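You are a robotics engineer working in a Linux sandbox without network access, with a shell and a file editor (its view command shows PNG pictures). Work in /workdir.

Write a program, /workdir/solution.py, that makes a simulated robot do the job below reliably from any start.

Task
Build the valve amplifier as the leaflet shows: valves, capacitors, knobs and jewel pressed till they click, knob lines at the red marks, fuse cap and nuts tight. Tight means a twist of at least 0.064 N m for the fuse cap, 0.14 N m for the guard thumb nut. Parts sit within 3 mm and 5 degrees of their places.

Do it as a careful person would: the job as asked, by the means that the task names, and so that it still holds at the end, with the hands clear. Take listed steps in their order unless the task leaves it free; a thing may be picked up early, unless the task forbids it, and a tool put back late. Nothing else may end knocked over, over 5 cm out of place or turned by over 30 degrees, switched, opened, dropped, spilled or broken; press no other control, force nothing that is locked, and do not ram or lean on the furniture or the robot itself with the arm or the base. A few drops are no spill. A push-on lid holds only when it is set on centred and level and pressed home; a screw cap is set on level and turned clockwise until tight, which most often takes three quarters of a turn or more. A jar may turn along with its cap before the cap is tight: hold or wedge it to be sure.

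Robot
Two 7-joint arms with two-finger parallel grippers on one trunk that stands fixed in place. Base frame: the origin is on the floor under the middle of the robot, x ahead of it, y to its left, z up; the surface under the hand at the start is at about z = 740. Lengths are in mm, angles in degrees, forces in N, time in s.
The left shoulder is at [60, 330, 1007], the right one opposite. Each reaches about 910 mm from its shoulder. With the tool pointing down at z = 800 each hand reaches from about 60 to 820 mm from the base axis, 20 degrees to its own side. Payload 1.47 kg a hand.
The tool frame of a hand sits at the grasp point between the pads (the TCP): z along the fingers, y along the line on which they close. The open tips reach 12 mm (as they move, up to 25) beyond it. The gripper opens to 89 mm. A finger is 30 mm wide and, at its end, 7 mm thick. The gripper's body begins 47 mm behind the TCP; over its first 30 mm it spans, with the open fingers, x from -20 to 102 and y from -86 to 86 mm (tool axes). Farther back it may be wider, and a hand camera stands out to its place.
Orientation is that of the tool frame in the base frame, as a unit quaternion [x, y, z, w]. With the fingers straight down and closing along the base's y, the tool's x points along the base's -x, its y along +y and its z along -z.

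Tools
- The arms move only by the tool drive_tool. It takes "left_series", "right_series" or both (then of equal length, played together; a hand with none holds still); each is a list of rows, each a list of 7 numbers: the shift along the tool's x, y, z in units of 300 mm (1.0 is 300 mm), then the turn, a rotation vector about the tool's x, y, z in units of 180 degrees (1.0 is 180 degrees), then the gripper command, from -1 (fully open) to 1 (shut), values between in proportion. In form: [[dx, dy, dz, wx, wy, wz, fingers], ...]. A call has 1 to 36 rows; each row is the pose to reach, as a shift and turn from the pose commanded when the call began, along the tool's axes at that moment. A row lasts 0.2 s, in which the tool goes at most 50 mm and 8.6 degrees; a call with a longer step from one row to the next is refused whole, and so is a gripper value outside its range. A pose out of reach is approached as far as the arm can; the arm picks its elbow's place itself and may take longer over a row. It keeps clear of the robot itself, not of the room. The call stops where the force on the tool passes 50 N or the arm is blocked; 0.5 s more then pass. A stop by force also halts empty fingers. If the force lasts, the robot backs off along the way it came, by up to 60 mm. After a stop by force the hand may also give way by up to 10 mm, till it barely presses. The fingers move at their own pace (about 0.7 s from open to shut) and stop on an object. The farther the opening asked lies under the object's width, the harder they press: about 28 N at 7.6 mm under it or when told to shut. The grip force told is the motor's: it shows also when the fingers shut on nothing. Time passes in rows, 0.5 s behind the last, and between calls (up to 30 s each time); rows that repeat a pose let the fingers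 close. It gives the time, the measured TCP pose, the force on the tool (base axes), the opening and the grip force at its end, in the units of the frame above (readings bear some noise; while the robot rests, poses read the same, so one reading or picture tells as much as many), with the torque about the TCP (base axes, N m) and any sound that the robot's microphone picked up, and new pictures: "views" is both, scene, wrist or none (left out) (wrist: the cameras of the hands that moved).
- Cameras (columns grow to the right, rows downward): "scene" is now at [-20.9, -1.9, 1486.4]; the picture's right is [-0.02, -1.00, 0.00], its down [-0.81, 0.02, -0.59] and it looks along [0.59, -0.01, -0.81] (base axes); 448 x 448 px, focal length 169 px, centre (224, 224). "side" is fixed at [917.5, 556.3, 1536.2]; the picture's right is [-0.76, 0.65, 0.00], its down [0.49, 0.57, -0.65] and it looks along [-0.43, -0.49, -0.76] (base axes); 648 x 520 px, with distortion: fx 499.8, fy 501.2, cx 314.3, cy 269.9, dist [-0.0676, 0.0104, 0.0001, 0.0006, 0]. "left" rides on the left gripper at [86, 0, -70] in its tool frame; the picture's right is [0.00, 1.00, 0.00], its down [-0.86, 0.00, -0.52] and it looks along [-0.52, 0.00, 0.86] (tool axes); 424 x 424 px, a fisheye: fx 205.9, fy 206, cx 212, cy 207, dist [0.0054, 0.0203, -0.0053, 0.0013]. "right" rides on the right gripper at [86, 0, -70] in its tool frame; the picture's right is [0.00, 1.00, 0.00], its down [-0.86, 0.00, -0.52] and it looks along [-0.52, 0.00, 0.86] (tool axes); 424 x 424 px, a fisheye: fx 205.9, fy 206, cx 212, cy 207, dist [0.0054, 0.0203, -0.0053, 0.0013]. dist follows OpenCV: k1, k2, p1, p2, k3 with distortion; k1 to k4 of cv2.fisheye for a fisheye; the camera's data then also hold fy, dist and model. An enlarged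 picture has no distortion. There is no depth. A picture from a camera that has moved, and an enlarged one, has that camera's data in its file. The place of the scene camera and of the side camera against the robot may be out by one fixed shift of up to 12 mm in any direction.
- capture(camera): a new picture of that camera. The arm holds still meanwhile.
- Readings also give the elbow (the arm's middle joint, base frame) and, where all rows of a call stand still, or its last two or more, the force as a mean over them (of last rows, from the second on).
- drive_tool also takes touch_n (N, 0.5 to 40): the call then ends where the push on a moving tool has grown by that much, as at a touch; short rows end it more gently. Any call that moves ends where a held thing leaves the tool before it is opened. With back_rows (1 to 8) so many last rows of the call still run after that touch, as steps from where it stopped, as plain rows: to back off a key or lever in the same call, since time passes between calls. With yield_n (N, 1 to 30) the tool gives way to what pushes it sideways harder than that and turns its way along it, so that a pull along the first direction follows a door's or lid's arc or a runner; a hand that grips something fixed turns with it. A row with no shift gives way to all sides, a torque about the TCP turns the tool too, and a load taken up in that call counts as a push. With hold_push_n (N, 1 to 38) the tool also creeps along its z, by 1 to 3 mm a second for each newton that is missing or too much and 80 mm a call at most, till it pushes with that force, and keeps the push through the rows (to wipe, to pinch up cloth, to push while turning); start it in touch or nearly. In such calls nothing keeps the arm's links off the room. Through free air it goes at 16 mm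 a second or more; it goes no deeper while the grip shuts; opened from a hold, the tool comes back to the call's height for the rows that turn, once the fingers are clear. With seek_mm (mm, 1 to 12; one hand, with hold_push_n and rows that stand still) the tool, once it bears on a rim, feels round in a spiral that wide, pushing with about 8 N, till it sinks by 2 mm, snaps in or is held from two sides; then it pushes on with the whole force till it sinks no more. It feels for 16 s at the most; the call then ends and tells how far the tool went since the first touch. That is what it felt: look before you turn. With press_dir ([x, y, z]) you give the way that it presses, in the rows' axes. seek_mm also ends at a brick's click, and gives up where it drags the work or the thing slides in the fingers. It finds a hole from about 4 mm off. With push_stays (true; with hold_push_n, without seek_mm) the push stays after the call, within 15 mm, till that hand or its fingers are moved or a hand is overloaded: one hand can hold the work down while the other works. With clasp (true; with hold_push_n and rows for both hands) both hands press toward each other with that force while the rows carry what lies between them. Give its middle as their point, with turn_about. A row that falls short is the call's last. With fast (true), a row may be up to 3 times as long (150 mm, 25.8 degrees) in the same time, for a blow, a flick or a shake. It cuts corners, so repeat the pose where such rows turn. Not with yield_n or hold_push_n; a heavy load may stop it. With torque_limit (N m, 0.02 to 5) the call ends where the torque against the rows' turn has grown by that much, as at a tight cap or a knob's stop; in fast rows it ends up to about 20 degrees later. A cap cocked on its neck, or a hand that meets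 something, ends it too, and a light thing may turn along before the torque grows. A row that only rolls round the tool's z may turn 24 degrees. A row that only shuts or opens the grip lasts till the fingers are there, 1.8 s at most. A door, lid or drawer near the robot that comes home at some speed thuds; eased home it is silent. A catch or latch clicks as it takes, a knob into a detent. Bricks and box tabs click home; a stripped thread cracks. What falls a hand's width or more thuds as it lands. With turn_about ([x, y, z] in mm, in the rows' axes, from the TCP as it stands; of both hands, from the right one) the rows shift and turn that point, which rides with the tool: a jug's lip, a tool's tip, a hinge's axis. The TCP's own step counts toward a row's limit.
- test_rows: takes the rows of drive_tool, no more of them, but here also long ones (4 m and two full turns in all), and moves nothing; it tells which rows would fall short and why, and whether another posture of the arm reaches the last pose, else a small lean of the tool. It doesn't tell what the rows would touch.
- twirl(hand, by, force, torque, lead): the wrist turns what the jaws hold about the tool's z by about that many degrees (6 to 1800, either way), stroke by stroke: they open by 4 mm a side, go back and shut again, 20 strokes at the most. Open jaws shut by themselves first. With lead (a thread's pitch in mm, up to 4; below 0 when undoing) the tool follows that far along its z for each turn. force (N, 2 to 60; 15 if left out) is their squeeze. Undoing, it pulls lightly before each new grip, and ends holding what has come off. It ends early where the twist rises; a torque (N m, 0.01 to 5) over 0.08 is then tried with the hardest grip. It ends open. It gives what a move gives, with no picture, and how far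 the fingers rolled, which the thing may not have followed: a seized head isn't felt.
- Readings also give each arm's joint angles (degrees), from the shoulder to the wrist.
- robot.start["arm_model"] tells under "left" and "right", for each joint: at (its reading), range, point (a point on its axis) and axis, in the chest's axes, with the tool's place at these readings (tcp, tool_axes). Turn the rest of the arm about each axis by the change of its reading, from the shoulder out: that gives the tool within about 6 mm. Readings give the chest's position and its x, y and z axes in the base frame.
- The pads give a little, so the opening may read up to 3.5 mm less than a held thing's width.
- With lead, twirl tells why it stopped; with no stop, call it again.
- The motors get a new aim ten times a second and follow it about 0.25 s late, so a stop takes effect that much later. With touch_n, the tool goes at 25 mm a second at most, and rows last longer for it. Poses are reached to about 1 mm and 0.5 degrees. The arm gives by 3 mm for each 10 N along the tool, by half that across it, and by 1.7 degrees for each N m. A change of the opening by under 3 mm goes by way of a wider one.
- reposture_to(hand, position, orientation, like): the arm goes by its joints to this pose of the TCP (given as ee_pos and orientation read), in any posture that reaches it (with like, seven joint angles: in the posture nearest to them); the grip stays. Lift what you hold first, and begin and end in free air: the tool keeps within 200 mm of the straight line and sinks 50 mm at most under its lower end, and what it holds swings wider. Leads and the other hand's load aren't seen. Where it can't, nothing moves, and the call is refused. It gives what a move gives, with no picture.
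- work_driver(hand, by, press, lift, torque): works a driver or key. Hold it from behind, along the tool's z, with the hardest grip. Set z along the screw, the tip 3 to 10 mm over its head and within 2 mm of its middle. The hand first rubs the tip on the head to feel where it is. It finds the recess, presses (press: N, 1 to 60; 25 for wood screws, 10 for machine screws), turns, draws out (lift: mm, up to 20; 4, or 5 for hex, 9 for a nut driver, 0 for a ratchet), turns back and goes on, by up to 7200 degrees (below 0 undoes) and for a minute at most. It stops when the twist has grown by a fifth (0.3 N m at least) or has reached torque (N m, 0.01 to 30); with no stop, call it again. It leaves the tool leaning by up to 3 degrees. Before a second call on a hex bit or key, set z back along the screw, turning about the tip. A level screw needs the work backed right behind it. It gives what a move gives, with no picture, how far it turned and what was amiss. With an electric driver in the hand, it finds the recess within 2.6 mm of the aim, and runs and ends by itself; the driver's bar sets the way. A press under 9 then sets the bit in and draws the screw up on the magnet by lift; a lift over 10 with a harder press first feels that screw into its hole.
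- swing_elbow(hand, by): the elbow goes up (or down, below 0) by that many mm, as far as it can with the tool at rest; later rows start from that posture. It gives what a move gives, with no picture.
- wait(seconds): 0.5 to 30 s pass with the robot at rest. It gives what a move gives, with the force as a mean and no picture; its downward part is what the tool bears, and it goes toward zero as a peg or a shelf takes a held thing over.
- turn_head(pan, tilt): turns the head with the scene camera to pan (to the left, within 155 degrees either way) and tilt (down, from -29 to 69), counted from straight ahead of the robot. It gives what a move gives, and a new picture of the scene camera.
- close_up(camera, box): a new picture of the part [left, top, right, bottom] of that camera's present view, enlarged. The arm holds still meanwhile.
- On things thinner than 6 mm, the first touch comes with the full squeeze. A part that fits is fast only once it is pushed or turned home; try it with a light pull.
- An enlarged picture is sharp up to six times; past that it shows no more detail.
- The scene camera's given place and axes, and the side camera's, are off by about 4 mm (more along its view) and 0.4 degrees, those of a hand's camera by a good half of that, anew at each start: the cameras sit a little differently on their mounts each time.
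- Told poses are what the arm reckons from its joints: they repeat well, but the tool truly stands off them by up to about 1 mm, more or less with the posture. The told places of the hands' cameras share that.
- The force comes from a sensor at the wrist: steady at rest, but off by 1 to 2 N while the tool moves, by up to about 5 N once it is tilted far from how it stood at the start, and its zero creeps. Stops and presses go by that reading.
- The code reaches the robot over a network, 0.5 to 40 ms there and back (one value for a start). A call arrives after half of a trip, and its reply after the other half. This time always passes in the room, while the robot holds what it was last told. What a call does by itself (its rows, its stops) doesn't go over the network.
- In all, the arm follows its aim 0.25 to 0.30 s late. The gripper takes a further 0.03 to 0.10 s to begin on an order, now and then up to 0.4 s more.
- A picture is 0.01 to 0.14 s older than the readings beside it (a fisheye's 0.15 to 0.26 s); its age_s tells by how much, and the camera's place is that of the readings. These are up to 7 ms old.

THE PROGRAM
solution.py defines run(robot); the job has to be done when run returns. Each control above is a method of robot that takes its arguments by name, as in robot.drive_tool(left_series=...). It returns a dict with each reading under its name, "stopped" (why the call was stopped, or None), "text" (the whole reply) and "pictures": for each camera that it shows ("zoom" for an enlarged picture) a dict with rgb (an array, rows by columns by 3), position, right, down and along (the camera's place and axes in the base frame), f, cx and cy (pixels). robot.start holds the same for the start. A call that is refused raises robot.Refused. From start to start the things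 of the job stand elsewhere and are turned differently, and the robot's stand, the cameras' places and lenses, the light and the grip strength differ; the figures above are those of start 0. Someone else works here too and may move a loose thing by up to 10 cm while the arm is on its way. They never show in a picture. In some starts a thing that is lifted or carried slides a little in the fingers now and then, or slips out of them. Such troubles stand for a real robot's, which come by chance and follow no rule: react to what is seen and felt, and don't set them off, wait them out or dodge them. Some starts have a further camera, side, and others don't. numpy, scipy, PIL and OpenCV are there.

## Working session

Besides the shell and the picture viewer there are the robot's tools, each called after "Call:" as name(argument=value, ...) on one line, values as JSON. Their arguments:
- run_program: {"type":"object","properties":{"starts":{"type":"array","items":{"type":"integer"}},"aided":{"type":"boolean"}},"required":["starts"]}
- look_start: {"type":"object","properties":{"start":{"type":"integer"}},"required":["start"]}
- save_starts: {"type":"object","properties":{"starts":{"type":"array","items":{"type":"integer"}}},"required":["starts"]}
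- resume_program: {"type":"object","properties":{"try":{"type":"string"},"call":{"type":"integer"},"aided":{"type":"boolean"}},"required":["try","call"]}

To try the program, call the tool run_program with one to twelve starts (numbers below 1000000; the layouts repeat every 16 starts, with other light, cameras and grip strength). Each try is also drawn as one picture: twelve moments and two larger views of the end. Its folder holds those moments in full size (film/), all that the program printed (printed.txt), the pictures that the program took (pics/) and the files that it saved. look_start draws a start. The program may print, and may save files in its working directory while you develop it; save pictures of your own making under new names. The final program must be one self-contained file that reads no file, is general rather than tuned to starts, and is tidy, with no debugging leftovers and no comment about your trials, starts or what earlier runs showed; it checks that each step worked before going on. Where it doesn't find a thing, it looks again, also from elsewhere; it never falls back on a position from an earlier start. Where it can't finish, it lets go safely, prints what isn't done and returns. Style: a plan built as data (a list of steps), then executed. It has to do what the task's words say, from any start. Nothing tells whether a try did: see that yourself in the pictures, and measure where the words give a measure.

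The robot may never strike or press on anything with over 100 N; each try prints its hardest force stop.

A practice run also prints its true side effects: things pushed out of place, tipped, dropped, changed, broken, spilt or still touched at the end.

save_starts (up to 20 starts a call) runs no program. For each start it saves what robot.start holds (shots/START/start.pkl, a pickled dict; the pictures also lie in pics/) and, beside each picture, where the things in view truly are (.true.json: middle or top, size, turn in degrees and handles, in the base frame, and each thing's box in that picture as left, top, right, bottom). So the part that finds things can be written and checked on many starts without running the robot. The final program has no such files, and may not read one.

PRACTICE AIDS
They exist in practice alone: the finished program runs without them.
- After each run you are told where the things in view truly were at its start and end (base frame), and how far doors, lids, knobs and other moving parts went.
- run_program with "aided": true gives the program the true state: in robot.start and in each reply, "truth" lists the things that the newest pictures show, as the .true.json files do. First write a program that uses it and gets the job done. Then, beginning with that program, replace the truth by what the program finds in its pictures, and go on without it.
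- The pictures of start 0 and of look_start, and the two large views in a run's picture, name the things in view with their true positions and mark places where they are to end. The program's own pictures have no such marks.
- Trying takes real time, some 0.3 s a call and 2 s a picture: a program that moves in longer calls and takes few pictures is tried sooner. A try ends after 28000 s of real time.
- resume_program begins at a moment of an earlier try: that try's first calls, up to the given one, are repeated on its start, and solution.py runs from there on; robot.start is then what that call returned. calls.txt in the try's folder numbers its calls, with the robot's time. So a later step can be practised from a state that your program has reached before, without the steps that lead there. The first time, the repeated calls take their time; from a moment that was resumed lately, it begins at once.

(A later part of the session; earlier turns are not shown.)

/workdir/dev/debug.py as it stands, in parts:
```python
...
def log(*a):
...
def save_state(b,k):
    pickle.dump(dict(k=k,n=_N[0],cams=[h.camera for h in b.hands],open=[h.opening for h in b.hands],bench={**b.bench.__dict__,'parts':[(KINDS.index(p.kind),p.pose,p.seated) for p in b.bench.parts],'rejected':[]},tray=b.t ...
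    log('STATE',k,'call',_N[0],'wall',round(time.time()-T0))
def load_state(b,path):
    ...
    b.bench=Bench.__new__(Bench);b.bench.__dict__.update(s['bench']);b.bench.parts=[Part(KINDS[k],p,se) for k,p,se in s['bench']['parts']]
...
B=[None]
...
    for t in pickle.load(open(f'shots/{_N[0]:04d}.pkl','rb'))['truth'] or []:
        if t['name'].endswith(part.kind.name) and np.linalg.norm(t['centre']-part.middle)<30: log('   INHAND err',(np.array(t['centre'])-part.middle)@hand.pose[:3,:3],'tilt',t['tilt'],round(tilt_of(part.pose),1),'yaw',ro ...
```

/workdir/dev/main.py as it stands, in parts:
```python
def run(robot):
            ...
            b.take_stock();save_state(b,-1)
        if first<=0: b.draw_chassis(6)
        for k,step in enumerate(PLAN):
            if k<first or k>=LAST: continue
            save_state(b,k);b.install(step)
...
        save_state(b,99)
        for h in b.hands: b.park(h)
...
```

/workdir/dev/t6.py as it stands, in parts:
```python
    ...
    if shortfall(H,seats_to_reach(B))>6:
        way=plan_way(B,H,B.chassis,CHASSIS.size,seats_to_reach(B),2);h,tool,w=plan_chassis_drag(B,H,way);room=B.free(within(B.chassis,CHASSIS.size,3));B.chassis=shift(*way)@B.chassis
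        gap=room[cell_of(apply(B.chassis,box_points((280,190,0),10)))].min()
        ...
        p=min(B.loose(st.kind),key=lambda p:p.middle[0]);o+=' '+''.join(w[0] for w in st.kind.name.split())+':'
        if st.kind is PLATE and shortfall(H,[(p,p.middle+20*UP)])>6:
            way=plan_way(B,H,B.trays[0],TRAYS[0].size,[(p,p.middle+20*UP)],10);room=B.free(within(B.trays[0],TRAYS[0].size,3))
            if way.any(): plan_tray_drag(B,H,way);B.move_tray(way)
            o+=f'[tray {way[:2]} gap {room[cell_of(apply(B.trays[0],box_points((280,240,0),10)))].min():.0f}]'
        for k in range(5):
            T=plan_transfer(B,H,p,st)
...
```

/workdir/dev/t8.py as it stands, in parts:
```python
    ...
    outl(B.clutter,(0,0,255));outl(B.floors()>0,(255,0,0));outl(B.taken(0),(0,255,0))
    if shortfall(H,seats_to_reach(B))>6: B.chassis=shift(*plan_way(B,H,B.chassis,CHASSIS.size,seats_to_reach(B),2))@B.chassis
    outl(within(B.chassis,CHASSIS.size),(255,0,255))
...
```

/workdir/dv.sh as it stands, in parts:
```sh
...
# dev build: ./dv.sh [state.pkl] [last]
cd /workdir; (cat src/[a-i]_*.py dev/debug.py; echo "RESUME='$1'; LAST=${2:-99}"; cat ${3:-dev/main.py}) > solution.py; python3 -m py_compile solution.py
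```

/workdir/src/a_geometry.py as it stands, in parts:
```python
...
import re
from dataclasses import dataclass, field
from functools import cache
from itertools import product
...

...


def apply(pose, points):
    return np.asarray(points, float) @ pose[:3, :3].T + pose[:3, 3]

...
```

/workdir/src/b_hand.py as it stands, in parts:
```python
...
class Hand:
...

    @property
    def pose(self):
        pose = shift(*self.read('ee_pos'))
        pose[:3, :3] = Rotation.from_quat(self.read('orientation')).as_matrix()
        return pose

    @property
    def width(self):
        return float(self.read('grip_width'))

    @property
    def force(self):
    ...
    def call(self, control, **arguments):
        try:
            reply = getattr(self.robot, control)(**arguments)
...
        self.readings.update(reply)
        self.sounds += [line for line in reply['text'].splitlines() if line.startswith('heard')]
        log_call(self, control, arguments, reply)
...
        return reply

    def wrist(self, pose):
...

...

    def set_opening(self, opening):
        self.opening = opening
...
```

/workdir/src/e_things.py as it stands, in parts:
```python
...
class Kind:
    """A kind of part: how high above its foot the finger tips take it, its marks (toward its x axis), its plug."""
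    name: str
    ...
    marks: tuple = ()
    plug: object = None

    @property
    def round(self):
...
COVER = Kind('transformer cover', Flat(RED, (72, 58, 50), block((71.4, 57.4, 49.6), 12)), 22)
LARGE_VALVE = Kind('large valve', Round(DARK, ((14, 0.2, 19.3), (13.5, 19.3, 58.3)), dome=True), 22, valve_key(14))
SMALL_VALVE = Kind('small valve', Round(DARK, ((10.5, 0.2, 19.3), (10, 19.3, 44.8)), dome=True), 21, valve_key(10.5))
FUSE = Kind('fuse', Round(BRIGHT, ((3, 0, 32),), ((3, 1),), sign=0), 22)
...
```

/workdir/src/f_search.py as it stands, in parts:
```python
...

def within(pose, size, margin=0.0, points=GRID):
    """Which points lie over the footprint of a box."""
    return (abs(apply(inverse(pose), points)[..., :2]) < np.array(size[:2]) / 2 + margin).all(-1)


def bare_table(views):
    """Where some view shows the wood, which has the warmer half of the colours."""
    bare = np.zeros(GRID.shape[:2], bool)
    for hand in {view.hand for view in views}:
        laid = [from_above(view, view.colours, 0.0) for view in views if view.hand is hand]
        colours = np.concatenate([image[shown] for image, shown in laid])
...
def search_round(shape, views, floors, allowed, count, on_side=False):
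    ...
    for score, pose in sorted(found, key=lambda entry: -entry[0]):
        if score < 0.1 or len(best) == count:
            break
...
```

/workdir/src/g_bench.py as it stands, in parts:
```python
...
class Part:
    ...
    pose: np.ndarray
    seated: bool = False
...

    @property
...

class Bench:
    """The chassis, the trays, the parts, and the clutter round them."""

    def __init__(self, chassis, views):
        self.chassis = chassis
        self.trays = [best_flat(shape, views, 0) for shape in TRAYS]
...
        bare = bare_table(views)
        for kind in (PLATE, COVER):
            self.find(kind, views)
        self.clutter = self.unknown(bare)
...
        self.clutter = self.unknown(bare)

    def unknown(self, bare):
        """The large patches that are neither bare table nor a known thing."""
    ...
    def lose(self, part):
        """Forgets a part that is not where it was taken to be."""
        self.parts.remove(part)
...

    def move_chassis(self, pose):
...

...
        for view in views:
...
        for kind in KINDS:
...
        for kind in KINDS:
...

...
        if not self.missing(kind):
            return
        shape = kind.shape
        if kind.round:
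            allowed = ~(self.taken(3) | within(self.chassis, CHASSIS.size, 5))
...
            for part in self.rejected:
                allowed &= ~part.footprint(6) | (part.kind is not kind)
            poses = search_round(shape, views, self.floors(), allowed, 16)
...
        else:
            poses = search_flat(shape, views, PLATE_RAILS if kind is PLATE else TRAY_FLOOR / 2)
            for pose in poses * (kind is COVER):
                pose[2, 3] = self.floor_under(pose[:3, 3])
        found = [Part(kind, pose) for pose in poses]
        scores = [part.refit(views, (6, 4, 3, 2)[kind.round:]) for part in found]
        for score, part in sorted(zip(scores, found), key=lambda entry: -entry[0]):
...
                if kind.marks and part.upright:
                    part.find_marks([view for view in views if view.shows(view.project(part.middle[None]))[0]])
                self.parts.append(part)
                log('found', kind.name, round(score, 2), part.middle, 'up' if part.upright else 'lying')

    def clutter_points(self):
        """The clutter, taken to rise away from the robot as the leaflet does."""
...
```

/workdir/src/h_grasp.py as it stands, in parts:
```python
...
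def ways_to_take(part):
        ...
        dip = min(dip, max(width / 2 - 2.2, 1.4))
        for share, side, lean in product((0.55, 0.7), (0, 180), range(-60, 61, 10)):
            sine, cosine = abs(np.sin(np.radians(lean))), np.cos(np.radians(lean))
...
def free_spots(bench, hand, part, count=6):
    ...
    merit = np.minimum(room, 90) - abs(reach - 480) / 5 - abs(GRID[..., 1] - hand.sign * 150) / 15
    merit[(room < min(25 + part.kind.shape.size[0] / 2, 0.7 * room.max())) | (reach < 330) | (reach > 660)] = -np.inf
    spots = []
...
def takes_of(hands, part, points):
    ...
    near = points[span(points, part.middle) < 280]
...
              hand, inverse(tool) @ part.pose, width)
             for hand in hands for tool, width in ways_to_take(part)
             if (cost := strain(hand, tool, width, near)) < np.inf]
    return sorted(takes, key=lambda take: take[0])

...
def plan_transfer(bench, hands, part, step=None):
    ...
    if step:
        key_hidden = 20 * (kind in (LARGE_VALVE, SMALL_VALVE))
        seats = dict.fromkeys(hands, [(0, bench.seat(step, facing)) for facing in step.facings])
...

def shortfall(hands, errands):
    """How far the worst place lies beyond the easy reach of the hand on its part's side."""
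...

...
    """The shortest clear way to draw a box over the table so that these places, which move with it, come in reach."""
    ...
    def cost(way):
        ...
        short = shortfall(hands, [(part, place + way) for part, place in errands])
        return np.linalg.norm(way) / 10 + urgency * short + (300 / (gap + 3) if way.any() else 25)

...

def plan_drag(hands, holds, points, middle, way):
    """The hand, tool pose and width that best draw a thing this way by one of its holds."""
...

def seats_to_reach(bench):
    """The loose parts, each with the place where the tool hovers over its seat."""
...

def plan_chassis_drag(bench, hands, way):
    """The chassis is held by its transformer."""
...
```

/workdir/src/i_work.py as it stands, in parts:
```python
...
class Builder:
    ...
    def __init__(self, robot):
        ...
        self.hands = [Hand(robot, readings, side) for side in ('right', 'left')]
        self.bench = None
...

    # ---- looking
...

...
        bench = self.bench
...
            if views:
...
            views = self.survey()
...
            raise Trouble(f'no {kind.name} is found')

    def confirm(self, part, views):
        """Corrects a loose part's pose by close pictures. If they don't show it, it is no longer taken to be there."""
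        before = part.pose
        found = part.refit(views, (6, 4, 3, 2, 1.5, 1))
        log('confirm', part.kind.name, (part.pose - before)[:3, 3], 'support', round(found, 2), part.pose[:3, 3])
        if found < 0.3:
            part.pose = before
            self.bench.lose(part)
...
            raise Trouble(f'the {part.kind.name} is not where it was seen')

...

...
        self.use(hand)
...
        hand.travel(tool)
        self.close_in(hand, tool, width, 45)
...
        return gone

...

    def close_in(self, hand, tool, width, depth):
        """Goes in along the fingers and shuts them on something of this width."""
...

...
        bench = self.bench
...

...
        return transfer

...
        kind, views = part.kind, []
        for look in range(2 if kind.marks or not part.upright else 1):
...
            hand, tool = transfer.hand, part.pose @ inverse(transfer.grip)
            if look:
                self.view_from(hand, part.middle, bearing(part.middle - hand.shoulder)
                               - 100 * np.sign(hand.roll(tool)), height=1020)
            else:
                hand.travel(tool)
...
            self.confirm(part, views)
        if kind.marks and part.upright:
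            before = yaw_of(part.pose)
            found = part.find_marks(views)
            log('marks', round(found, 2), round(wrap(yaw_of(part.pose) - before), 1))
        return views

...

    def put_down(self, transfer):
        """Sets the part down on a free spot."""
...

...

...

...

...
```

```bash
cd /workdir; python3 - <<'E'
s=open('src/g_bench.py').read()
i=s.index('class Bench:');j=s.index('    def unknown(')
s=s[:i]+'''class Bench:
    """The chassis, the trays, the parts, and the clutter round them."""

    def __init__(self, chassis, views):
        self.chassis = chassis
        self.trays = [best_flat(shape, views, 0) for shape in TRAYS]
        self.parts, self.rejected, self.lost_at = [], [], None
        bare = bare_table(views)
        for kind in (PLATE, COVER):
            self.find(kind, views)
        self.clutter = self.unknown(bare)
        self.find_all(views, bare, doubtful=True)
        self.clutter = self.unknown(bare)

'''+s[j:]
i=s.index('    def find(self');j=s.index('    def clutter_points(')
s=s[:i]+'''    def find_all(self, views, bare, doubtful):
        """Adds the missing parts that these pictures show: the clear ones first, and the upright before the lying."""
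        for view in views:
            view.hide(apply(self.chassis, corners((-135, 135, -92, 92, 30, DECK))))
        on_wall = self.floors(8) > self.floors(-8)
        for kind in KINDS:
            self.find(kind, views, 0.45, margin=12)
        for kind in KINDS:
            self.find(kind, views, 0.25 if doubtful else 0.36, on_side=~(bare | on_wall))

    def find(self, kind, views, least=0.25, margin=0, on_side=None):
        """Adds the missing parts of a kind that have this support, away from the clutter and from the known parts."""
        if not self.missing(kind):
            return
        shape = kind.shape
        if kind.round:
            allowed = ~(self.taken(3) | within(self.chassis, CHASSIS.size, 5))
            allowed &= (cv2.dilate(np.uint8(self.clutter), disc(margin)) == 0) | (self.floors() > 0)
            for part in self.rejected:
                allowed &= ~part.footprint(6) | (part.kind is not kind)
            poses = search_round(shape, views, self.floors(), allowed, 16)
            if kind.rolls and on_side is not None:
                poses += search_round(shape, views, self.floors(), allowed & on_side, 16, on_side=True)
        else:
            poses = search_flat(shape, views, PLATE_RAILS if kind is PLATE else TRAY_FLOOR / 2)
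            for pose in poses * (kind is COVER):
                pose[2, 3] = self.floor_under(pose[:3, 3])
        found = [Part(kind, pose) for pose in poses]
        scores = [part.refit(views, (6, 4, 3, 2)[kind.round:]) for part in found]
        for score, part in sorted(zip(scores, found), key=lambda entry: -entry[0]):
            if score > least and self.missing(kind) and not self.taken(2)[cell_of(part.middle)]:
                if kind.marks and part.upright:
                    part.find_marks([view for view in views if view.shows(view.project(part.middle[None]))[0]])
                self.parts.append(part)
                log('found', kind.name, round(score, 2), part.middle, 'up' if part.upright else 'lying')

'''+s[j:]
s=s.replace('''        """Forgets a part that is not where it was taken to be."""
        self.parts.remove(part)
        self.rejected.append(part)
''','''        """Forgets a part that is not where it was taken to be."""
        self.parts.remove(part)
        self.lost_at = part.middle
''')
s=s.replace("from dataclasses import dataclass","from dataclasses import dataclass, field")
s=s.replace('''    seated: bool = False
''','''    seated: bool = False
    failed: list = field(default_factory=list)
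''',1)
open('src/g_bench.py','w').write(s)
s=open('src/a_geometry.py').read().replace("from dataclasses import dataclass\n","from dataclasses import dataclass, field\n");open('src/a_geometry.py','w').write(s)
s=open('src/h_grasp.py').read()
s=s.replace('''    takes = [(cost + np.linalg.norm(turn_of(inverse(hand.pose) @ tool)) / 200, hand, inverse(tool) @ part.pose, width)
             for hand in hands for tool, width in ways_to_take(part)
             if (cost := strain(hand, tool, width, near)) < np.inf]
''','''    takes = [(cost + angle_between(hand.pose, tool) / 200 + sum(15 for old in part.failed if angle_between(old, tool) < 25),
              hand, inverse(tool) @ part.pose, width)
             for hand in hands for tool, width in ways_to_take(part)
             if (cost := strain(hand, tool, width, near)) < np.inf]
''')
s=s.replace('''def plan_way(bench, hands, pose, size, errands):''','''def plan_way(bench, hands, pose, size, errands, urgency):''').replace("/ 10 + 2 * short +","/ 10 + urgency * short +")
s=s.replace('''    merit[(room < 25 + part.kind.shape.size[0] / 2) |''','''    merit[(room < min(25 + part.kind.shape.size[0] / 2, 0.7 * room.max())) |''')
open('src/h_grasp.py','w').write(s)
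s=open('src/a_geometry.py').read().replace('''def apply(''','''def angle_between(a, b):
    return np.linalg.norm(turn_of(inverse(a) @ b))


def apply(''',1);open('src/a_geometry.py','w').write(s)
s=open('dev/t6.py').read().replace('seats_to_reach(B));h,tool','seats_to_reach(B),2);h,tool').replace('p.middle+20*UP)]);room','p.middle+20*UP)],10);room');open('dev/t6.py','w').write(s)
s=open('dev/t8.py').read().replace('seats_to_reach(B)))@','seats_to_reach(B),2))@');open('dev/t8.py','w').write(s)

s=open('src/b_hand.py').read()
s=s.replace('''        reply = getattr(self.robot, control)(**arguments)
''','''        try:
            reply = getattr(self.robot, control)(**arguments)
        except self.robot.Refused as refusal:
            raise Trouble(f'the {self.side} arm refused a move: {refusal}') from refusal
''')
s=s.replace('''        log_call(self, control, arguments, reply)
        return reply
''','''        log_call(self, control, arguments, reply)
        if self.dropped:
            raise Trouble(f'the {self.load.kind.name} slipped out of the fingers')
        return reply
''')
s=s.replace('''    @property
    def held(self):''','''    @property
    def twist(self):
        """The torque on the tool against a clockwise turn."""
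        return self.read('moment')[2]

    @property
    def dropped(self):
        return bool(self.load) and self.width < 0.5 * self.load.kind.shape.size[1]

    @property
    def held(self):''')
s=s.replace('''    def set_opening(''','''    def spin(self, angle, step, rest=0, **options):
        """Rolls the tool clockwise round its axis, by less than half a turn."""
        count = int(abs(angle) / step) + 1
        self.drive([turn(z=angle * min(k / count, 1)) for k in range(1, count + rest + 1)], **options)

    def set_opening(''')
open('src/b_hand.py','w').write(s)

s=open('src/i_work.py').read()
i=s.index('    def choose(');j=s.index('    def close_in(')
s=s[:i]+'''    def look_for_missing(self, kind):
        """Looks round the place where a part was lost, and all over the table if no part of this kind is known."""
        bench = self.bench
        if bench.lost_at is not None:
            views, bench.lost_at = self.survey(bench.lost_at), None
            if views:
                bench.find_all(views, bare_table(views), doubtful=False)
        if not bench.loose(kind):
            views = self.survey()
            bench.find_all(views, bare_table(views), doubtful=True)
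        if not bench.loose(kind):
            bench.rejected.clear()
            raise Trouble(f'no {kind.name} is found')

    def confirm(self, part, views):
        """Corrects a loose part's pose by close pictures. If they don't show it, it is no longer taken to be there."""
        before = part.pose
        found = part.refit(views, (6, 4, 3, 2, 1.5, 1))
        log('confirm', part.kind.name, (part.pose - before)[:3, 3], 'support', round(found, 2), part.pose[:3, 3])
        if found < 0.3:
            part.pose = before
            self.bench.lose(part)
            self.bench.rejected.append(part)
            raise Trouble(f'the {part.kind.name} is not where it was seen')

    # ---- drawing things into reach

    def drag(self, hand, tool, width, way):
        """Takes hold of something that stands on the table and slides it. Tells how far it went."""
        log('drag', hand.side, tool[:3, 3], width, way)
        self.use(hand)
        hand.opening = min(width + 2 * PLAY, OPEN)
        hand.travel(tool)
        self.close_in(hand, tool, width, 45)
        start = hand.pose
        hand.nudge(way, step=6, rest=2)
        gone = (hand.pose - start)[:3, 3] * (1, 1, 0)
        self.let_go(hand, min(width + 2 * PLAY, OPEN), 45)
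        return gone

    def draw_chassis(self, tolerated):
        """Draws the chassis near if the seats lie too far for the hands."""
        bench = self.bench
        if shortfall(self.hands, seats_to_reach(bench)) > tolerated:
            way = plan_way(bench, self.hands, bench.chassis, CHASSIS.size, seats_to_reach(bench), 2)
            if way.any():
                hand, tool, width = plan_chassis_drag(bench, self.hands, way)
                bench.move_chassis(shift(*self.drag(hand, tool, width, way)) @ bench.chassis)
                self.find_chassis(hand)

    def slide_tray(self, way):
        if np.linalg.norm(way) > 5:
            gone = self.drag(*plan_tray_drag(self.bench, self.hands, way), way)
            self.bench.move_tray(gone)
            self.tray_drawn = self.tray_drawn + gone

    def draw_tray(self):
        """Draws the plate's tray near if the plate lies too far for the hands."""
        errands = [(plate, plate.middle + 20 * UP) for plate in self.bench.loose(PLATE)]
        if shortfall(self.hands, errands) > 6:
            self.slide_tray(plan_way(self.bench, self.hands, self.bench.trays[0], TRAYS[0].size, errands, 10))

    def return_tray(self):
        self.slide_tray(-self.tray_drawn)

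    # ---- moving parts

'''+s[j:]
s=s.replace("        self.bench = None\n","        self.bench = None\n        self.tray_drawn = np.zeros(3)\n",1)
i=s.index('    def approach(');j=s.index('    def put_down(')
s=s[:i]+'''    def choose(self, step):
        """The part to move next, with the step if it is that step's part and not just in the way."""
        bench = self.bench
        parts = sorted(bench.loose(step.kind), key=lambda part: (part.pose[2, 3] < TABLE + DECK - 5, part.middle[0]))
        for part in parts:
            if plan_transfer(bench, self.hands, part, step):
                return part, step
        for part in parts:
            if blocker := blocker_of(bench, self.hands, part):
                return blocker, None
        bench.lose(parts[0])
        raise Trouble(f'there is no way to take the {step.kind.name}')

    def plan(self, part, step):
        transfer = plan_transfer(self.bench, self.hands, part, step)
        if not transfer:
            raise Trouble(f'there is no way to take the {part.kind.name}')
        self.use(transfer.hand)
        transfer.hand.opening = transfer.width + PLAY
        return transfer

    def inspect(self, part, step):
        """Pictures of a loose part from close by, which correct its pose and tell which way its marks face."""
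        kind, views = part.kind, []
        for look in range(2 if kind.marks or not part.upright else 1):
            transfer = self.plan(part, step)
            hand, tool = transfer.hand, part.pose @ inverse(transfer.grip)
            if look:
                self.view_from(hand, part.middle, bearing(part.middle - hand.shoulder)
                               - 100 * np.sign(hand.roll(tool)), height=1020)
            else:
                hand.travel(tool)
            views.append(hand.picture(part.middle, max(kind.shape.size) / 2 + 20))
            self.confirm(part, views)
        if kind.marks and part.upright:
            before = yaw_of(part.pose)
            found = part.find_marks(views)
            log('marks', round(found, 2), round(wrap(yaw_of(part.pose) - before), 1))
        return views

    def pick(self, part, step):
        views = self.inspect(part, step)
        transfer = self.plan(part, step)
        hand, tool = transfer.hand, part.pose @ inverse(transfer.grip)
        log('transfer', part.kind.name, hand.side, transfer.to_seat, round(transfer.cost, 1), 'lean', round(180 - tilt_of(tool)), round(180 - tilt_of(transfer.grip)), transfer.goal[:3, 3])
        depth = max(-apply(inverse(tool), part.points())[:, 2].min() + tip_reach(transfer.width) + 12, 20)
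        hand.travel(tool)
        hand.go(tool @ shift(z=-depth), rest=2)
        self.confirm(part, views + [hand.picture(part.middle, max(part.kind.shape.size) / 2 + 15)])
        try:
            self.close_in(hand, part.pose @ inverse(transfer.grip), transfer.width, depth)
        except Trouble:
            part.failed.append(tool)
            raise
        hand.load, hand.grip = part, inverse(hand.pose) @ part.pose
        hand.grip = shift(y=-apply(inverse(hand.pose), part.middle)[1]) @ hand.grip
        hand.go(shift(z=25) @ hand.pose, step=8)
        return transfer

    def check_load(self, hand, views, spread):
        """Corrects how the part sits in the fingers by pictures."""
        part, before = hand.load, hand.grip
        shape, tool = part.kind.shape, views[0].tool
        part.pose = fit(shape, tool @ hand.grip, views, spread, (4, 3, 2, 1.5, 1, 1), frame=tool)
        marks = part.find_marks(views, 15) if part.kind.marks and part.upright else 0
        hand.grip = inverse(tool) @ part.pose
        log('load', (hand.grip - before)[:3, 3], turn_of(hand.grip @ inverse(before)), 'support', round(support(shape, part.pose, views), 2), 'marks', round(marks, 2))
        log_load(self, hand, views[0])

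'''+s[j:]
s=s.replace('''        part.pose, part.seated = goal(0), True
        self.let_go(hand, transfer.width + PLAY, max(part.kind.shape.size[2] - part.kind.tips + 10, 25))
        log_after(self, hand, part, step)
''','''        part.pose = goal(0)
        self.let_go(hand, transfer.width + PLAY, max(part.kind.shape.size[2] - part.kind.tips + 10, 25))
        if step.click and not hand.clicked:
            raise Trouble(f'the {step.kind.name} came off again')
        part.seated = True
        log_after(self, hand, part, step)
''')
s=s.replace("self.screw(hand, step, transfer.width)","self.screw(hand, step.twist, transfer.width, level)")
i=s.index('    def screw(')
s=s[:i]+'''    def screw(self, hand, twist, width, level):
        """Turns the load clockwise, stroke by stroke, down toward this height till it takes this twist."""
        hold = shift(*(hand.held - hand.pose)[:2, 3], level - hand.held[2, 3]) @ hand.pose
        points = self.bench.obstacles(hand.load)

        def room(way):
            fits = [strain(hand, hold @ turn(z=way * angle), width, points, 0) < 15 for angle in range(10, 151, 10)]
            return 10 * (fits + [False]).index(False)

        back, ahead, zeros = room(-1), room(1), [hand.twist]
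        log('room', back, ahead)
        for _ in range(90):
            angle, felt = turn_of(inverse(hold) @ hand.pose)[2], hand.twist - np.mean(zeros)
            log('twist', round(angle), round(felt, 3), round(hand.held[2, 3] - TABLE, 1), hand.force)
            if felt > twist:
                return
            if angle > ahead - 4:
                hand.set_opening(width + PLAY)
                for _ in range(2):
                    zeros.append(hand.twist)
                    hand.spin(-(back + angle) / 2, 22)
                hand.go(hold @ turn(z=-back), rest=1)
                zeros.append(hand.twist)
                hand.set_opening(0)
            elif felt > 0.5 * twist:
                hand.spin(3, 3, rest=2)
            else:
                hand.spin(min(ahead - angle, 170), 6, rest=2, torque_limit=0.5 * twist, hold_push_n=3)
        raise Trouble(f'the {hand.load.kind.name} does not get tight')

    def recover(self):
        """Gets the hands clear, and sets down what they hold."""
        for hand in self.hands:
            if hand.dropped:
                part, hand.load = hand.load, None
                part.pose = hand.held
                self.bench.lose(part)
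            if hand.load:
                hand.nudge(30 * UP)
            hand.rise()
            if hand.load:
                spot = free_spots(self.bench, hand, hand.load)[0]
                yaw = bearing(spot - hand.shoulder) - yaw_of(hand.pose) + yaw_of(hand.held)
                self.put_down(Transfer(hand, hand.grip, hand.width, standing(*spot, yaw), False, 0))

    def install(self, step):
        """Fits one part, starting over where something goes wrong."""
        for _ in range(10):
            try:
                log('STEP', step.kind.name, step.seat, self.hands[0].readings['clock'])
                self.look_for_missing(step.kind)
                self.draw_chassis(tolerated=25)
                if step.kind is PLATE:
                    self.draw_tray()
                transfer = self.pick(*self.choose(step))
                if transfer.to_seat:
                    return self.seat(transfer, step)
                self.put_down(transfer)
            except Trouble as trouble:
                print(f'{step.kind.name}: {trouble}')
                log('TROUBLE', trouble)
                self.recover()
        raise Trouble(f'the {step.kind.name} could not be fitted')


'''
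open('src/i_work.py','w').write(s)

s=open('dev/debug.py').read()
s=s.replace("'rejected':[],'last_seen':{}}","'rejected':[]},tray=b.tray_drawn").replace("    return s['k']","    b.tray_drawn=s.get('tray',np.zeros(3));b.bench.__dict__.setdefault('lost_at',None);return s['k']")
s+='''def log_load(b,hand,view):
    part=hand.load
    for t in pickle.load(open(f'shots/{_N[0]:04d}.pkl','rb'))['truth'] or []:
        if t['name'].endswith(part.kind.name) and np.linalg.norm(t['centre']-part.middle)<30: log('   INHAND err',(np.array(t['centre'])-part.middle)@hand.pose[:3,:3],'tilt',t['tilt'],round(tilt_of(part.pose),1),'yaw',round(wrap(t['yaw']+(90 if part.kind is KNOB else -90)-yaw_of(part.pose)),1) if part.kind.marks else '')
'''
open('dev/debug.py','w').write(s)
s=open('dev/main.py').read().replace("b.pull_chassis()","b.draw_chassis(6)").replace("b.install(step)\n","b.install(step)\n            if step.kind is PLATE: b.return_tray()\n");open('dev/main.py','w').write(s)
E
./dv.sh; (python3 dev/t2.py 17 > v/m1.txt 2>&1 &  python3 dev/t2.py 28 > v/m2.txt 2>&1; wait); cat v/m1.txt v/m2.txt; python3 dev/t6.py 17 21
```

```text
17 17 1 2 1 1 | small valve 0.34 [ 589. -345.  756.]  82s
28 17 -1 -1 -0 -2 L-15 L-9 L11 94s
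17 short 0
     c:9 c:4 tc:10 sv:9>XL40/14>X5 lv:7 lv:8 sv:10 f:4 fc:5 j:6 k:5 k:6 s:5 s:6 gp:4 tn:5 tn:5 6s
21 short 173 pull [-190   30] r w66 lean0 rest 1 gap 24
     c:4 c:L20/9 tc:7 sv:4 lv:L20/24 lv:L30/12>5 sv:7 f:5 fc:7 j:6 k:5 k:5 s:6 s:L10/8 gp:[tray [-60   0] gap 0]5 tn:L30/25>X5 tn:5 7s
```

```bash
cd /workdir; cat > dev/t9.py <<'E'
exec(open('dev/off.py').read())
V,T,H=load('runs/011_start17');B=bench(17)
fit(CHASSIS,B.chassis,V,(9,9,0,0,0,3),(12,9,9,6,6,4,3,2,2),hands=list(H.values()));bare=bare_table(V)
for v in V: v.hide(apply(B.chassis, corners((-135, 135, -92, 92, 30, DECK))))
sh=SMALL_VALVE.shape;m=np.array([563,-146.6,750.5]);B.parts.pop()
print(bare[cell_of(m)],B.clutter[cell_of(m)],standing_out(sh.tone,V,13.5,13.5)[cell_of(m)])
for tone in (DARK,(-0.5,-0.8,0.85),BLUE):
    sh.tone=tone
    F={view: slopes(view.toned(sh.tone), 1.5 * view.f / (view.camera[2, 3] - TABLE), 0.9) for view in V}
    print(tone,'true',agreement(sh,lying(sh,m,120),np.zeros((1,3)),V,F))
    allowed = ~(B.taken(3) | within(B.chassis, CHASSIS.size, 5)|B.clutter|bare|(B.floors(8)>B.floors(-8)))
    for po in search_round(sh,V,B.floors(),allowed,6,True):
        r=Part(SMALL_VALVE,po);print('  ',r.middle,agreement(sh,po,np.zeros((1,3)),V,F),round(r.refit(V,(4,3,2)),2),round(bearing(r.pose[:3,2])))
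E
python3 dev/t9.py
```

```text
True False 0.5911628007888794
(-0.5, -0.35, -0.15) true [0.13]
   [531.  369.  756.5] [0.26] 0.26 92
   [ 588.  -345.   756.5] [0.23] 0.34 88
   [540.  366.  756.5] [0.25] 0.28 61
   [519.  363.  756.5] [0.25] 0.25 134
   [522.  366.  756.5] [0.24] 0.26 120
   [522.  336.  756.5] [0.21] 0.22 -121
(-0.5, -0.8, 0.85) true [0.14]
   [531.  369.  756.5] [0.22] 0.25 90
   [540.  366.  756.5] [0.21] 0.28 57
   [519.  363.  756.5] [0.2] 0.24 136
   [ 573.  -162.   750.5] [0.2] 0.44 -59
   [522.  366.  756.5] [0.2] 0.25 122
   [546.  363.  756.5] [0.19] 0.27 44
(-0.7, 0.0, 0.7) true [0.01]
   [ 669.  -336.   756.5] [0.15] 0.25 76
   [ 603.  -399.   756.5] [0.15] 0.22 -101
   [ 576.  -159.   750.5] [0.14] 0.28 -53
   [ 672.  -339.   756.5] [0.14] 0.26 88
   [ 624.  -387.   756.5] [0.14] 0.18 -14
   [ 666.  -372.   756.5] [0.14] 0.26 -78
```

```bash
cd /workdir; python3 - <<'E'
def sub(f,a,b):
    s=open(f).read();assert a in s,(f,a);open(f,'w').write(s.replace(a,b))
sub('src/f_search.py','''def bare_table(views):
    """Where some view shows the wood, which has the warmer half of the colours."""''','''def bare_table(views, height=0.0):
    """Where, at this height, some view looks through to the wood, which has the warmer half of the colours."""''')
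sub('src/f_search.py','view.colours, 0.0) for view','view.colours, height) for view')
sub('src/f_search.py','if score < 0.1 or','if score < 0.07 or')
sub('src/g_bench.py','self.find_all(views, bare, doubtful=True)','self.find_all(views, doubtful=True)')
sub('src/g_bench.py','def find_all(self, views, bare, doubtful)','def find_all(self, views, doubtful)')
sub('src/g_bench.py','''        on_wall = self.floors(8) > self.floors(-8)
''','')
sub('src/g_bench.py','on_side=~(bare | on_wall))','on_side=True)')
sub('src/g_bench.py','margin=0, on_side=None','margin=0, on_side=False')
sub('src/g_bench.py','''            if kind.rolls and on_side is not None:
                poses += search_round(shape, views, self.floors(), allowed & on_side, 16, on_side=True)
''','''            if kind.rolls and on_side:
                for region in self.floors(-8) > 0, (self.floors(8) == 0) & ~bare_table(views, shape.size[0] / 2):
                    poses += search_round(shape, views, self.floors(), allowed & region, 10, on_side=True)
''')
sub('src/i_work.py','views, bare_table(views), doubtful','views, doubtful')
E
(python3 dev/t2.py 17 > v/m1.txt 2>&1 &  python3 dev/t2.py 28 > v/m2.txt 2>&1; wait); cat v/m1.txt v/m2.txt; python3 dev/t6.py 17; ./dv.sh
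```

```text
17 17 1 2 1 1 | small valve 0.36 [ 556. -132.  751.]  98s
28 17 -1 -1 -0 -2 L-15 L-9 L11 112s
17 short 0
     c:6 c:4 tc:10 sv:FAIL[ 556. -132.] lv:7 lv:8 sv:10 f:4 fc:5 j:6 k:5 k:6 s:5 s:6 gp:4 tn:5 tn:5 5s
```

```bash
cd /workdir; cat > dev/t9.py <<'E'
exec(open('dev/off.py').read())
V,T,H=load('runs/011_start17');B=bench(17)
fit(CHASSIS,B.chassis,V,(9,9,0,0,0,3),(12,9,9,6,6,4,3,2,2),hands=list(H.values()))
for v in V: v.hide(apply(B.chassis, corners((-135, 135, -92, 92, 30, DECK))))
sh=SMALL_VALVE.shape;m=np.array([563,-146.6,750.5]);B.parts.pop();bare=bare_table(V,10.5);i,j=cell_of(m)
for r in range(i+14,i-14,-1): print(''.join('.' if b else '#' for b in bare[r,j+12:j-14:-1]))
allowed = ~(B.taken(3) | within(B.chassis, CHASSIS.size, 5)|B.clutter|bare|(B.floors(8)>0))
F={view: slopes(view.toned(sh.tone), 1.5 * view.f / (view.camera[2, 3] - TABLE), 0.9) for view in V}
for po in search_round(sh,V,B.floors(),allowed,25,True):
    r=Part(SMALL_VALVE,po);print('  ',r.middle,round(bearing(r.pose[:3,2])),agreement(sh,po,np.zeros((1,3)),V,F),round(r.refit(V,(4,3,2)),2),r.middle,round(bearing(r.pose[:3,2])))
E
python3 dev/t9.py
```

```text
####....................##
##.#....................##
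##......................##
##.#....................##
##......................##
##......................##
####....................##
##.#..............#....###
###..............#.....###
###..............##....###
###..........#..#.......##
###.........####...##...##
###......#..#.#.....#...##
###....###.########.#..###
###..#####.#######.....###
###..#####.######......###
###..#####.#####.......###
###..#####.###.........###
###..#####..#..........###
###..#####.............###
###..#####.............###
###..#.................###
###....................###
##.....................###
#.#....................###
#.#....................###
#.#....................###
#.#....................###
   [ 552.  -132.   750.5] 180 [0.22] 0.36 [ 552.   -132.02  750.54] 180
   [ 558.  -132.   750.5] 0 [0.22] 0.36 [ 556.28 -131.86  750.53] 1
   [ 771.  -138.   750.5] 180 [0.17] 0.23 [ 770.98 -138.    750.49] -180
   [ 771.  -129.   750.5] 180 [0.16] 0.24 [ 770.9  -128.94  750.48] 179
   [ 588.  -606.   750.5] 90 [0.18] 0.36 [ 588.98 -606.67  750.49] 90
   [ 771.  -123.   750.5] 90 [0.14] 0.12 [ 772.82 -124.05  750.5 ] 89
   [ 771.  -132.   750.5] -90 [0.14] 0.14 [ 773.8  -132.56  750.5 ] 85
   [ 321.  -588.   750.5] 0 [0.17] 0.25 [ 318.2  -587.76  750.5 ] 179
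   [ 771.  -159.   750.5] -150 [0.13] 0.2 [ 770.47 -158.68  750.5 ] -154
   [ 771.  -144.   750.5] -90 [0.14] 0.15 [ 774.23 -144.33  750.5 ] 85
   [ 321.  -585.   750.5] 15 [0.16] 0.22 [ 320.49 -585.61  750.5 ] 15
   [771.   -3.  750.5] -90 [0.12] 0.21 [770.    -2.41 750.49] -93
   [ 585.  -609.   750.5] -75 [0.12] 0.26 [ 583.13 -610.5   750.5 ] -80
   [ 288.  -585.   750.5] -90 [0.16] 0.23 [ 287.95 -585.56  750.5 ] -95
   [ 771.  -135.   750.5] -165 [0.12] 0.22 [ 770.08 -136.28  750.48] -162
   [ 555.  -135.   750.5] -90 [0.13] 0.22 [ 555.44 -135.01  750.51] -91
   [ 552.  -135.   750.5] -105 [0.13] 0.25 [ 552.64 -133.71  750.48] -101
   [ 771.  -117.   750.5] -150 [0.12] 0.18 [ 771.97 -116.41  750.51] -149
   [ 567.  -147.   750.5] 105 [0.17] 0.36 [ 566.19 -146.52  750.47] 109
   [ 771.  -138.   750.5] 90 [0.12] 0.17 [ 774.04 -137.52  750.5 ] 84
   [576.  528.  750.5] 0 [0.14] 0.22 [575.35 529.67 750.5 ] 2
   [ 579.  -162.   750.5] 45 [0.13] 0.26 [ 578.41 -160.85  750.49] 46
   [ 771.  -126.   750.5] 150 [0.1] 0.19 [ 772.05 -125.52  750.51] 146
   [ 783.  -204.   750.5] -45 [0.13] 0.19 [ 783.72 -203.19  750.49] -45
   [ 591.  -618.   750.5] 0 [0.13] 0.22 [ 592.53 -617.34  750.5 ] 4
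```

```bash
cd /workdir; cat > dev/t9.py <<'E'
exec(open('dev/off.py').read())
for n,kind,G in ((17,SMALL_VALVE,Round(BLUE,((10,19.3,44.8),),dome=True)),(28,LARGE_VALVE,Round(BLUE,((13.5,19.3,58.3),),dome=True))):
  V,T,H=load(f'runs/01[12]_start{n}');B=bench(n)
  fit(CHASSIS,B.chassis,V,(9,9,0,0,0,3),(12,9,9,6,6,4,3,2,2),hands=list(H.values()))
  for v in V: v.hide(apply(B.chassis, corners((-135, 135, -92, 92, 30, DECK))))
  B.parts=[p for p in B.parts if p.upright or p.kind is not kind];t0=time.time()
  allowed = ~(B.taken(3) | within(B.chassis, CHASSIS.size, 5)|B.clutter|(B.floors(8)>0))
  for po in search_round(G,V,B.floors(),allowed,6,True):
    r=Part(kind,po);print('  ',r.middle,round(bearing(r.pose[:3,2])),round(support(G,po,V),2),round(r.refit(V,(4,3,2)),2),round(support(G,r.pose,V),2),r.middle,round(bearing(r.pose[:3,2])))
  print(time.time()-t0)
E
python3 dev/t9.py
```

```text
   [ 564. -147.  750.] 120 0.49 0.42 0.36 [ 562.85 -146.67  749.97] 121
   [ 558. -135.  750.] -60 0.31 0.27 0.39 [ 557.6  -136.99  750.  ] -62
   [ 519. -591.  750.] 0 0.31 0.22 0.01 [ 522.11 -590.9   749.97] -180
   [ 591. -594.  750.] 0 0.27 0.19 0.18 [ 592.78 -592.94  750.01] 4
   [ 330. -594.  750.] 0 0.18 0.19 0.03 [ 333.47 -592.57  750.  ] -176
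   [ 330. -591.  750.] -90 0.14 0.21 0.01 [ 327.35 -591.64  750.  ] 93
8.661839246749878
   [ 804.  -288.   753.5] 15 0.35 0.44 0.25 [ 803.66 -287.28  753.51] -170
   [ 819.  -285.   753.5] 15 0.44 0.63 0.52 [ 819.63 -284.18  753.52] 11
   [ 819.  -285.   753.5] -165 0.34 0.63 0.52 [ 819.64 -284.15  753.52] 11
   [ 894.  -360.   753.5] 60 0.17 0.23 0.02 [ 893.71 -364.09  753.49] -113
   [ 336.  -696.   753.5] 90 0.22 0.23 0.18 [ 336.02 -694.7   753.5 ] 87
   [ 438.  -594.   753.5] 0 0.24 0.21 0.19 [ 438.57 -594.73  753.5 ] -3
10.47832727432251
```

```bash
cd /workdir; python3 - <<'E'
def sub(f,a,b):
    s=open(f).read();assert a in s,(f,a);open(f,'w').write(s.replace(a,b))
sub('src/f_search.py','''def bare_table(views, height=0.0):
    """Where, at this height, some view looks through to the wood, which has the warmer half of the colours."""''','''def bare_table(views):
    """Where some view shows the wood, which has the warmer half of the colours."""''')
sub('src/f_search.py','view.colours, height) for view','view.colours, 0.0) for view')
sub('src/g_bench.py','''                for region in self.floors(-8) > 0, (self.floors(8) == 0) & ~bare_table(views, shape.size[0] / 2):
                    poses += search_round(shape, views, self.floors(), allowed & region, 10, on_side=True)
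''','''                for outline, region in (shape, self.floors(-8) > 0), (kind.glass or shape, self.floors(8) == 0):
                    poses += search_round(outline, views, self.floors(), allowed & region, 8, on_side=True)
''')
sub('src/e_things.py','''    """A kind of part: how high above its foot the finger tips take it, its marks (toward its x axis), its plug."""''','''    """A kind of part. tips is how high above its foot the finger tips take it. Its marks lie toward its x axis."""''')
sub('src/e_things.py','''    plug: object = None
''','''    plug: object = None
    glass: object = None
''')
sub('src/e_things.py',"22, valve_key(14))","22, valve_key(14),\n                   glass=Round(BLUE, ((13.5, 19.3, 58.3),), dome=True))")
sub('src/e_things.py',"21, valve_key(10.5))","21, valve_key(10.5),\n                   glass=Round(BLUE, ((10, 19.3, 44.8),), dome=True))")
sub('src/h_grasp.py',"20 * (kind in (LARGE_VALVE, SMALL_VALVE))","20 * bool(kind.glass)")
E
(python3 dev/t2.py 17 > v/m1.txt 2>&1 &  python3 dev/t2.py 22 > v/m2.txt 2>&1; wait); cat v/m1.txt v/m2.txt; python3 dev/t6.py 17; ./dv.sh
```

```text
17 17 1 2 1 1 L121 98s
22 17 -1 1 1 2 3 L25 110s
17 short 0
     c:6 c:4 tc:10 sv:FAIL[ 563. -147.] lv:7 lv:8 sv:10 f:4 fc:5 j:6 k:5 k:6 s:5 s:6 gp:4 tn:5 tn:5 6s
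```

```bash
cd /workdir; python3 - <<'E'
def sub(f,a,b):
    s=open(f).read();assert a in s,(f,a);open(f,'w').write(s.replace(a,b))
sub('src/f_search.py','''def within(pose, size, margin=0.0, points=GRID):
    """Which points lie over the footprint of a box."""
    return (abs(apply(inverse(pose), points)[..., :2]) < np.array(size[:2]) / 2 + margin).all(-1)
''','''def beyond(pose, size, points):
    """How far points lie outside the footprint of a box."""
    return (abs(apply(inverse(pose), points)[..., :2]) - np.array(size[:2]) / 2).max(-1)


def within(pose, size, margin=0.0, points=GRID):
    return beyond(pose, size, points) < margin
''')
s=open('src/h_grasp.py').read()
i=s.index('def shortfall(');j=s.index('def plan_drag(')
s=s[:i]+'''def shortfall(hands, errands, way=0.0):
    """How far the worst of these places, shifted this way, lies beyond the easy reach of the hand on its part's side."""
    return max([14 - min(hands, key=lambda hand: span(hand.shoulder, part.middle)).spare_reach(downward(place + way, 0))
                for part, place in errands] + [0.0])


def plan_way(bench, pose, size, drawback):
    """The shortest clear way to slide a box over the table that leaves little of this drawback."""
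    room, outline = bench.free(cleared=within(pose, size, 3)), apply(pose, box_points((*size[:2], 0), 10))

    def cost(way):
        gap = room[cell_of(outline + np.linspace(0.25, 1, 4)[:, None, None] * way)].min()
        return np.linalg.norm(way) / 10 + drawback(way) + (300 / (gap + 3) if way.any() else 25)

    return min(map(np.array, product(range(0, -261, -10), range(-90, 91, 10), [0])), key=cost)


def chassis_way(bench, hands, tolerated):
    """How to slide the chassis so that the hands reach its seats, and the parts that lie close beside it."""
    loose = [(part, step) for step in PLAN for part in bench.loose(step.kind)]
    errands = [(part, apply(bench.chassis, step.seat) + UP * (step.entry + HOVER + step.kind.tips + 25))
               for part, step in loose]
    hemmed = [part.middle for part in {part for part, _ in loose}
              if 0 < beyond(bench.chassis, CHASSIS.size, part.middle) < 45 and not takes_of(hands, part, bench.obstacles(part))]
    if shortfall(hands, errands) < tolerated and not hemmed:
        return np.zeros(3)
    return plan_way(bench, bench.chassis, CHASSIS.size, lambda way: 2 * shortfall(hands, errands, way) + sum(
        5 * max(45 - beyond(bench.chassis, CHASSIS.size, middle - way), 0) for middle in hemmed))


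def tray_way(bench, hands):
    """How to slide the plate's tray so that a hand reaches the plate."""
    errands = [(plate, plate.middle + 20 * UP) for plate in bench.loose(PLATE)]
    if shortfall(hands, errands) < 6:
        return np.zeros(3)
    return plan_way(bench, bench.trays[0], TRAYS[0].size, lambda way: 10 * shortfall(hands, errands, way))


'''+s[j:]
i=s.index('def seats_to_reach(');j=s.index('def plan_chassis_drag(')
s=s[:i]+s[j:]
s=s.replace('product((0.55, 0.7),','product((0.42, 0.55, 0.7),')
open('src/h_grasp.py','w').write(s)
s=open('src/i_work.py').read()
i=s.index('    def draw_chassis(');j=s.index('    def slide_tray(')
s=s[:i]+'''    def draw_chassis(self, tolerated):
        """Slides the chassis to where the hands can do their work."""
        bench = self.bench
        way = chassis_way(bench, self.hands, tolerated)
        if way.any():
            hand, tool, width = plan_chassis_drag(bench, self.hands, way)
            bench.move_chassis(shift(*self.drag(hand, tool, width, way)) @ bench.chassis)
            self.find_chassis(hand)

'''+s[j:]
i=s.index('    def draw_tray(');j=s.index('    def return_tray(')
s=s[:i]+s[j:]
s=s.replace('self.draw_tray()','self.slide_tray(tray_way(self.bench, self.hands))')
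open('src/i_work.py','w').write(s)
s=open('dev/t6.py').read()
i=s.index("    B=bench(n)");j=s.index("    o+='\\n    '")
s=s[:i]+'''    B=bench(n);t0=time.time();o=f'{n}';way=chassis_way(B,H,6)
    if way.any():
        h,tool,w=plan_chassis_drag(B,H,way);room=B.free(within(B.chassis,CHASSIS.size,3));B.chassis=shift(*way)@B.chassis
        gap=room[cell_of(apply(B.chassis,box_points((280,190,0),10)))].min()
        o+=f' pull {way[:2]} {h.side[0]} w{w} lean{180-tilt_of(tool):.0f} gap {gap:.0f} again {chassis_way(B,H,25)}'
'''+s[j:]
i=s.index("        if st.kind is PLATE");j=s.index("        for k in range(5)")
s=s[:i]+'''        if st.kind is PLATE and (way:=tray_way(B,H)).any(): plan_tray_drag(B,H,way);B.move_tray(way);o+=f'[tray {way[:2]}]'
'''+s[j:]
open('dev/t6.py','w').write(s)
E
python3 dev/t6.py 17 27 29; ./dv.sh
```

```text
17
     c:6 c:4 tc:10 sv:L30/39>XL30/16>4 lv:7 lv:8 sv:10 f:4 fc:5 j:6 k:5 k:6 s:5 s:6 gp:4 tn:5 tn:5 6s
27 pull [-130  -70] l w66 lean0 gap 12 again [0. 0. 0.]
     c:5 c:L20/10 tc:7 sv:6 lv:L20/9>7 lv:L50/15>X8 sv:9 f:5 fc:6 j:L10/12 k:6 k:8 s:8 s:L10/8 gp:[tray [-80 -80]]5 tn:5 tn:5 7s
29 pull [-120  -10] l w52 lean0 gap 51 again [0. 0. 0.]
     c:L10/16>L40/14>X4 c:L20/12 tc:6 sv:6 lv:L20/20 lv:L30/11>X6 sv:L20/9>X9 f:4 fc:5 j:7 k:5 k:6 s:5 s:6 gp:5 tn:5 tn:5 10s
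```

```bash
cd /workdir; python3 - <<'E'
def sub(f,a,b):
    s=open(f).read();assert a in s,(f,a);open(f,'w').write(s.replace(a,b))
sub('src/h_grasp.py',"< 45 and not takes_of(hands, part, bench.obstacles(part))]","< 45\n              and not any(take[0] < 20 for take in takes_of(hands, part, bench.obstacles(part)))]")
E
python3 dev/t6.py 17; ./dv.sh
cat > lg.sh <<'E'
#!/bin/bash
# compact view of a dev log
for d in "$@"; do echo "== $d"; grep -E '^(drag|TROUBLE|after|Trace|[A-Za-z]*Error|.*Trouble|STATE 99|transfer|room|feel)|crack|thud|pop' $d/log.txt | sed -E 's/^after \[[^]]*\] tilt [0-9.]* support/  after/; s/  +/ /g' | cut -c1-150; done
E
chmod +x lg.sh
```

```text
17 pull [-10  20] l w66 lean0 gap 15 again [0. 0. 0.]
     c:6 c:4 tc:10 sv:8>XL40/14>5 lv:7 lv:8 sv:10 f:4 fc:5 j:6 k:5 k:6 s:5 s:5 gp:4 tn:5 tn:5 8s
```

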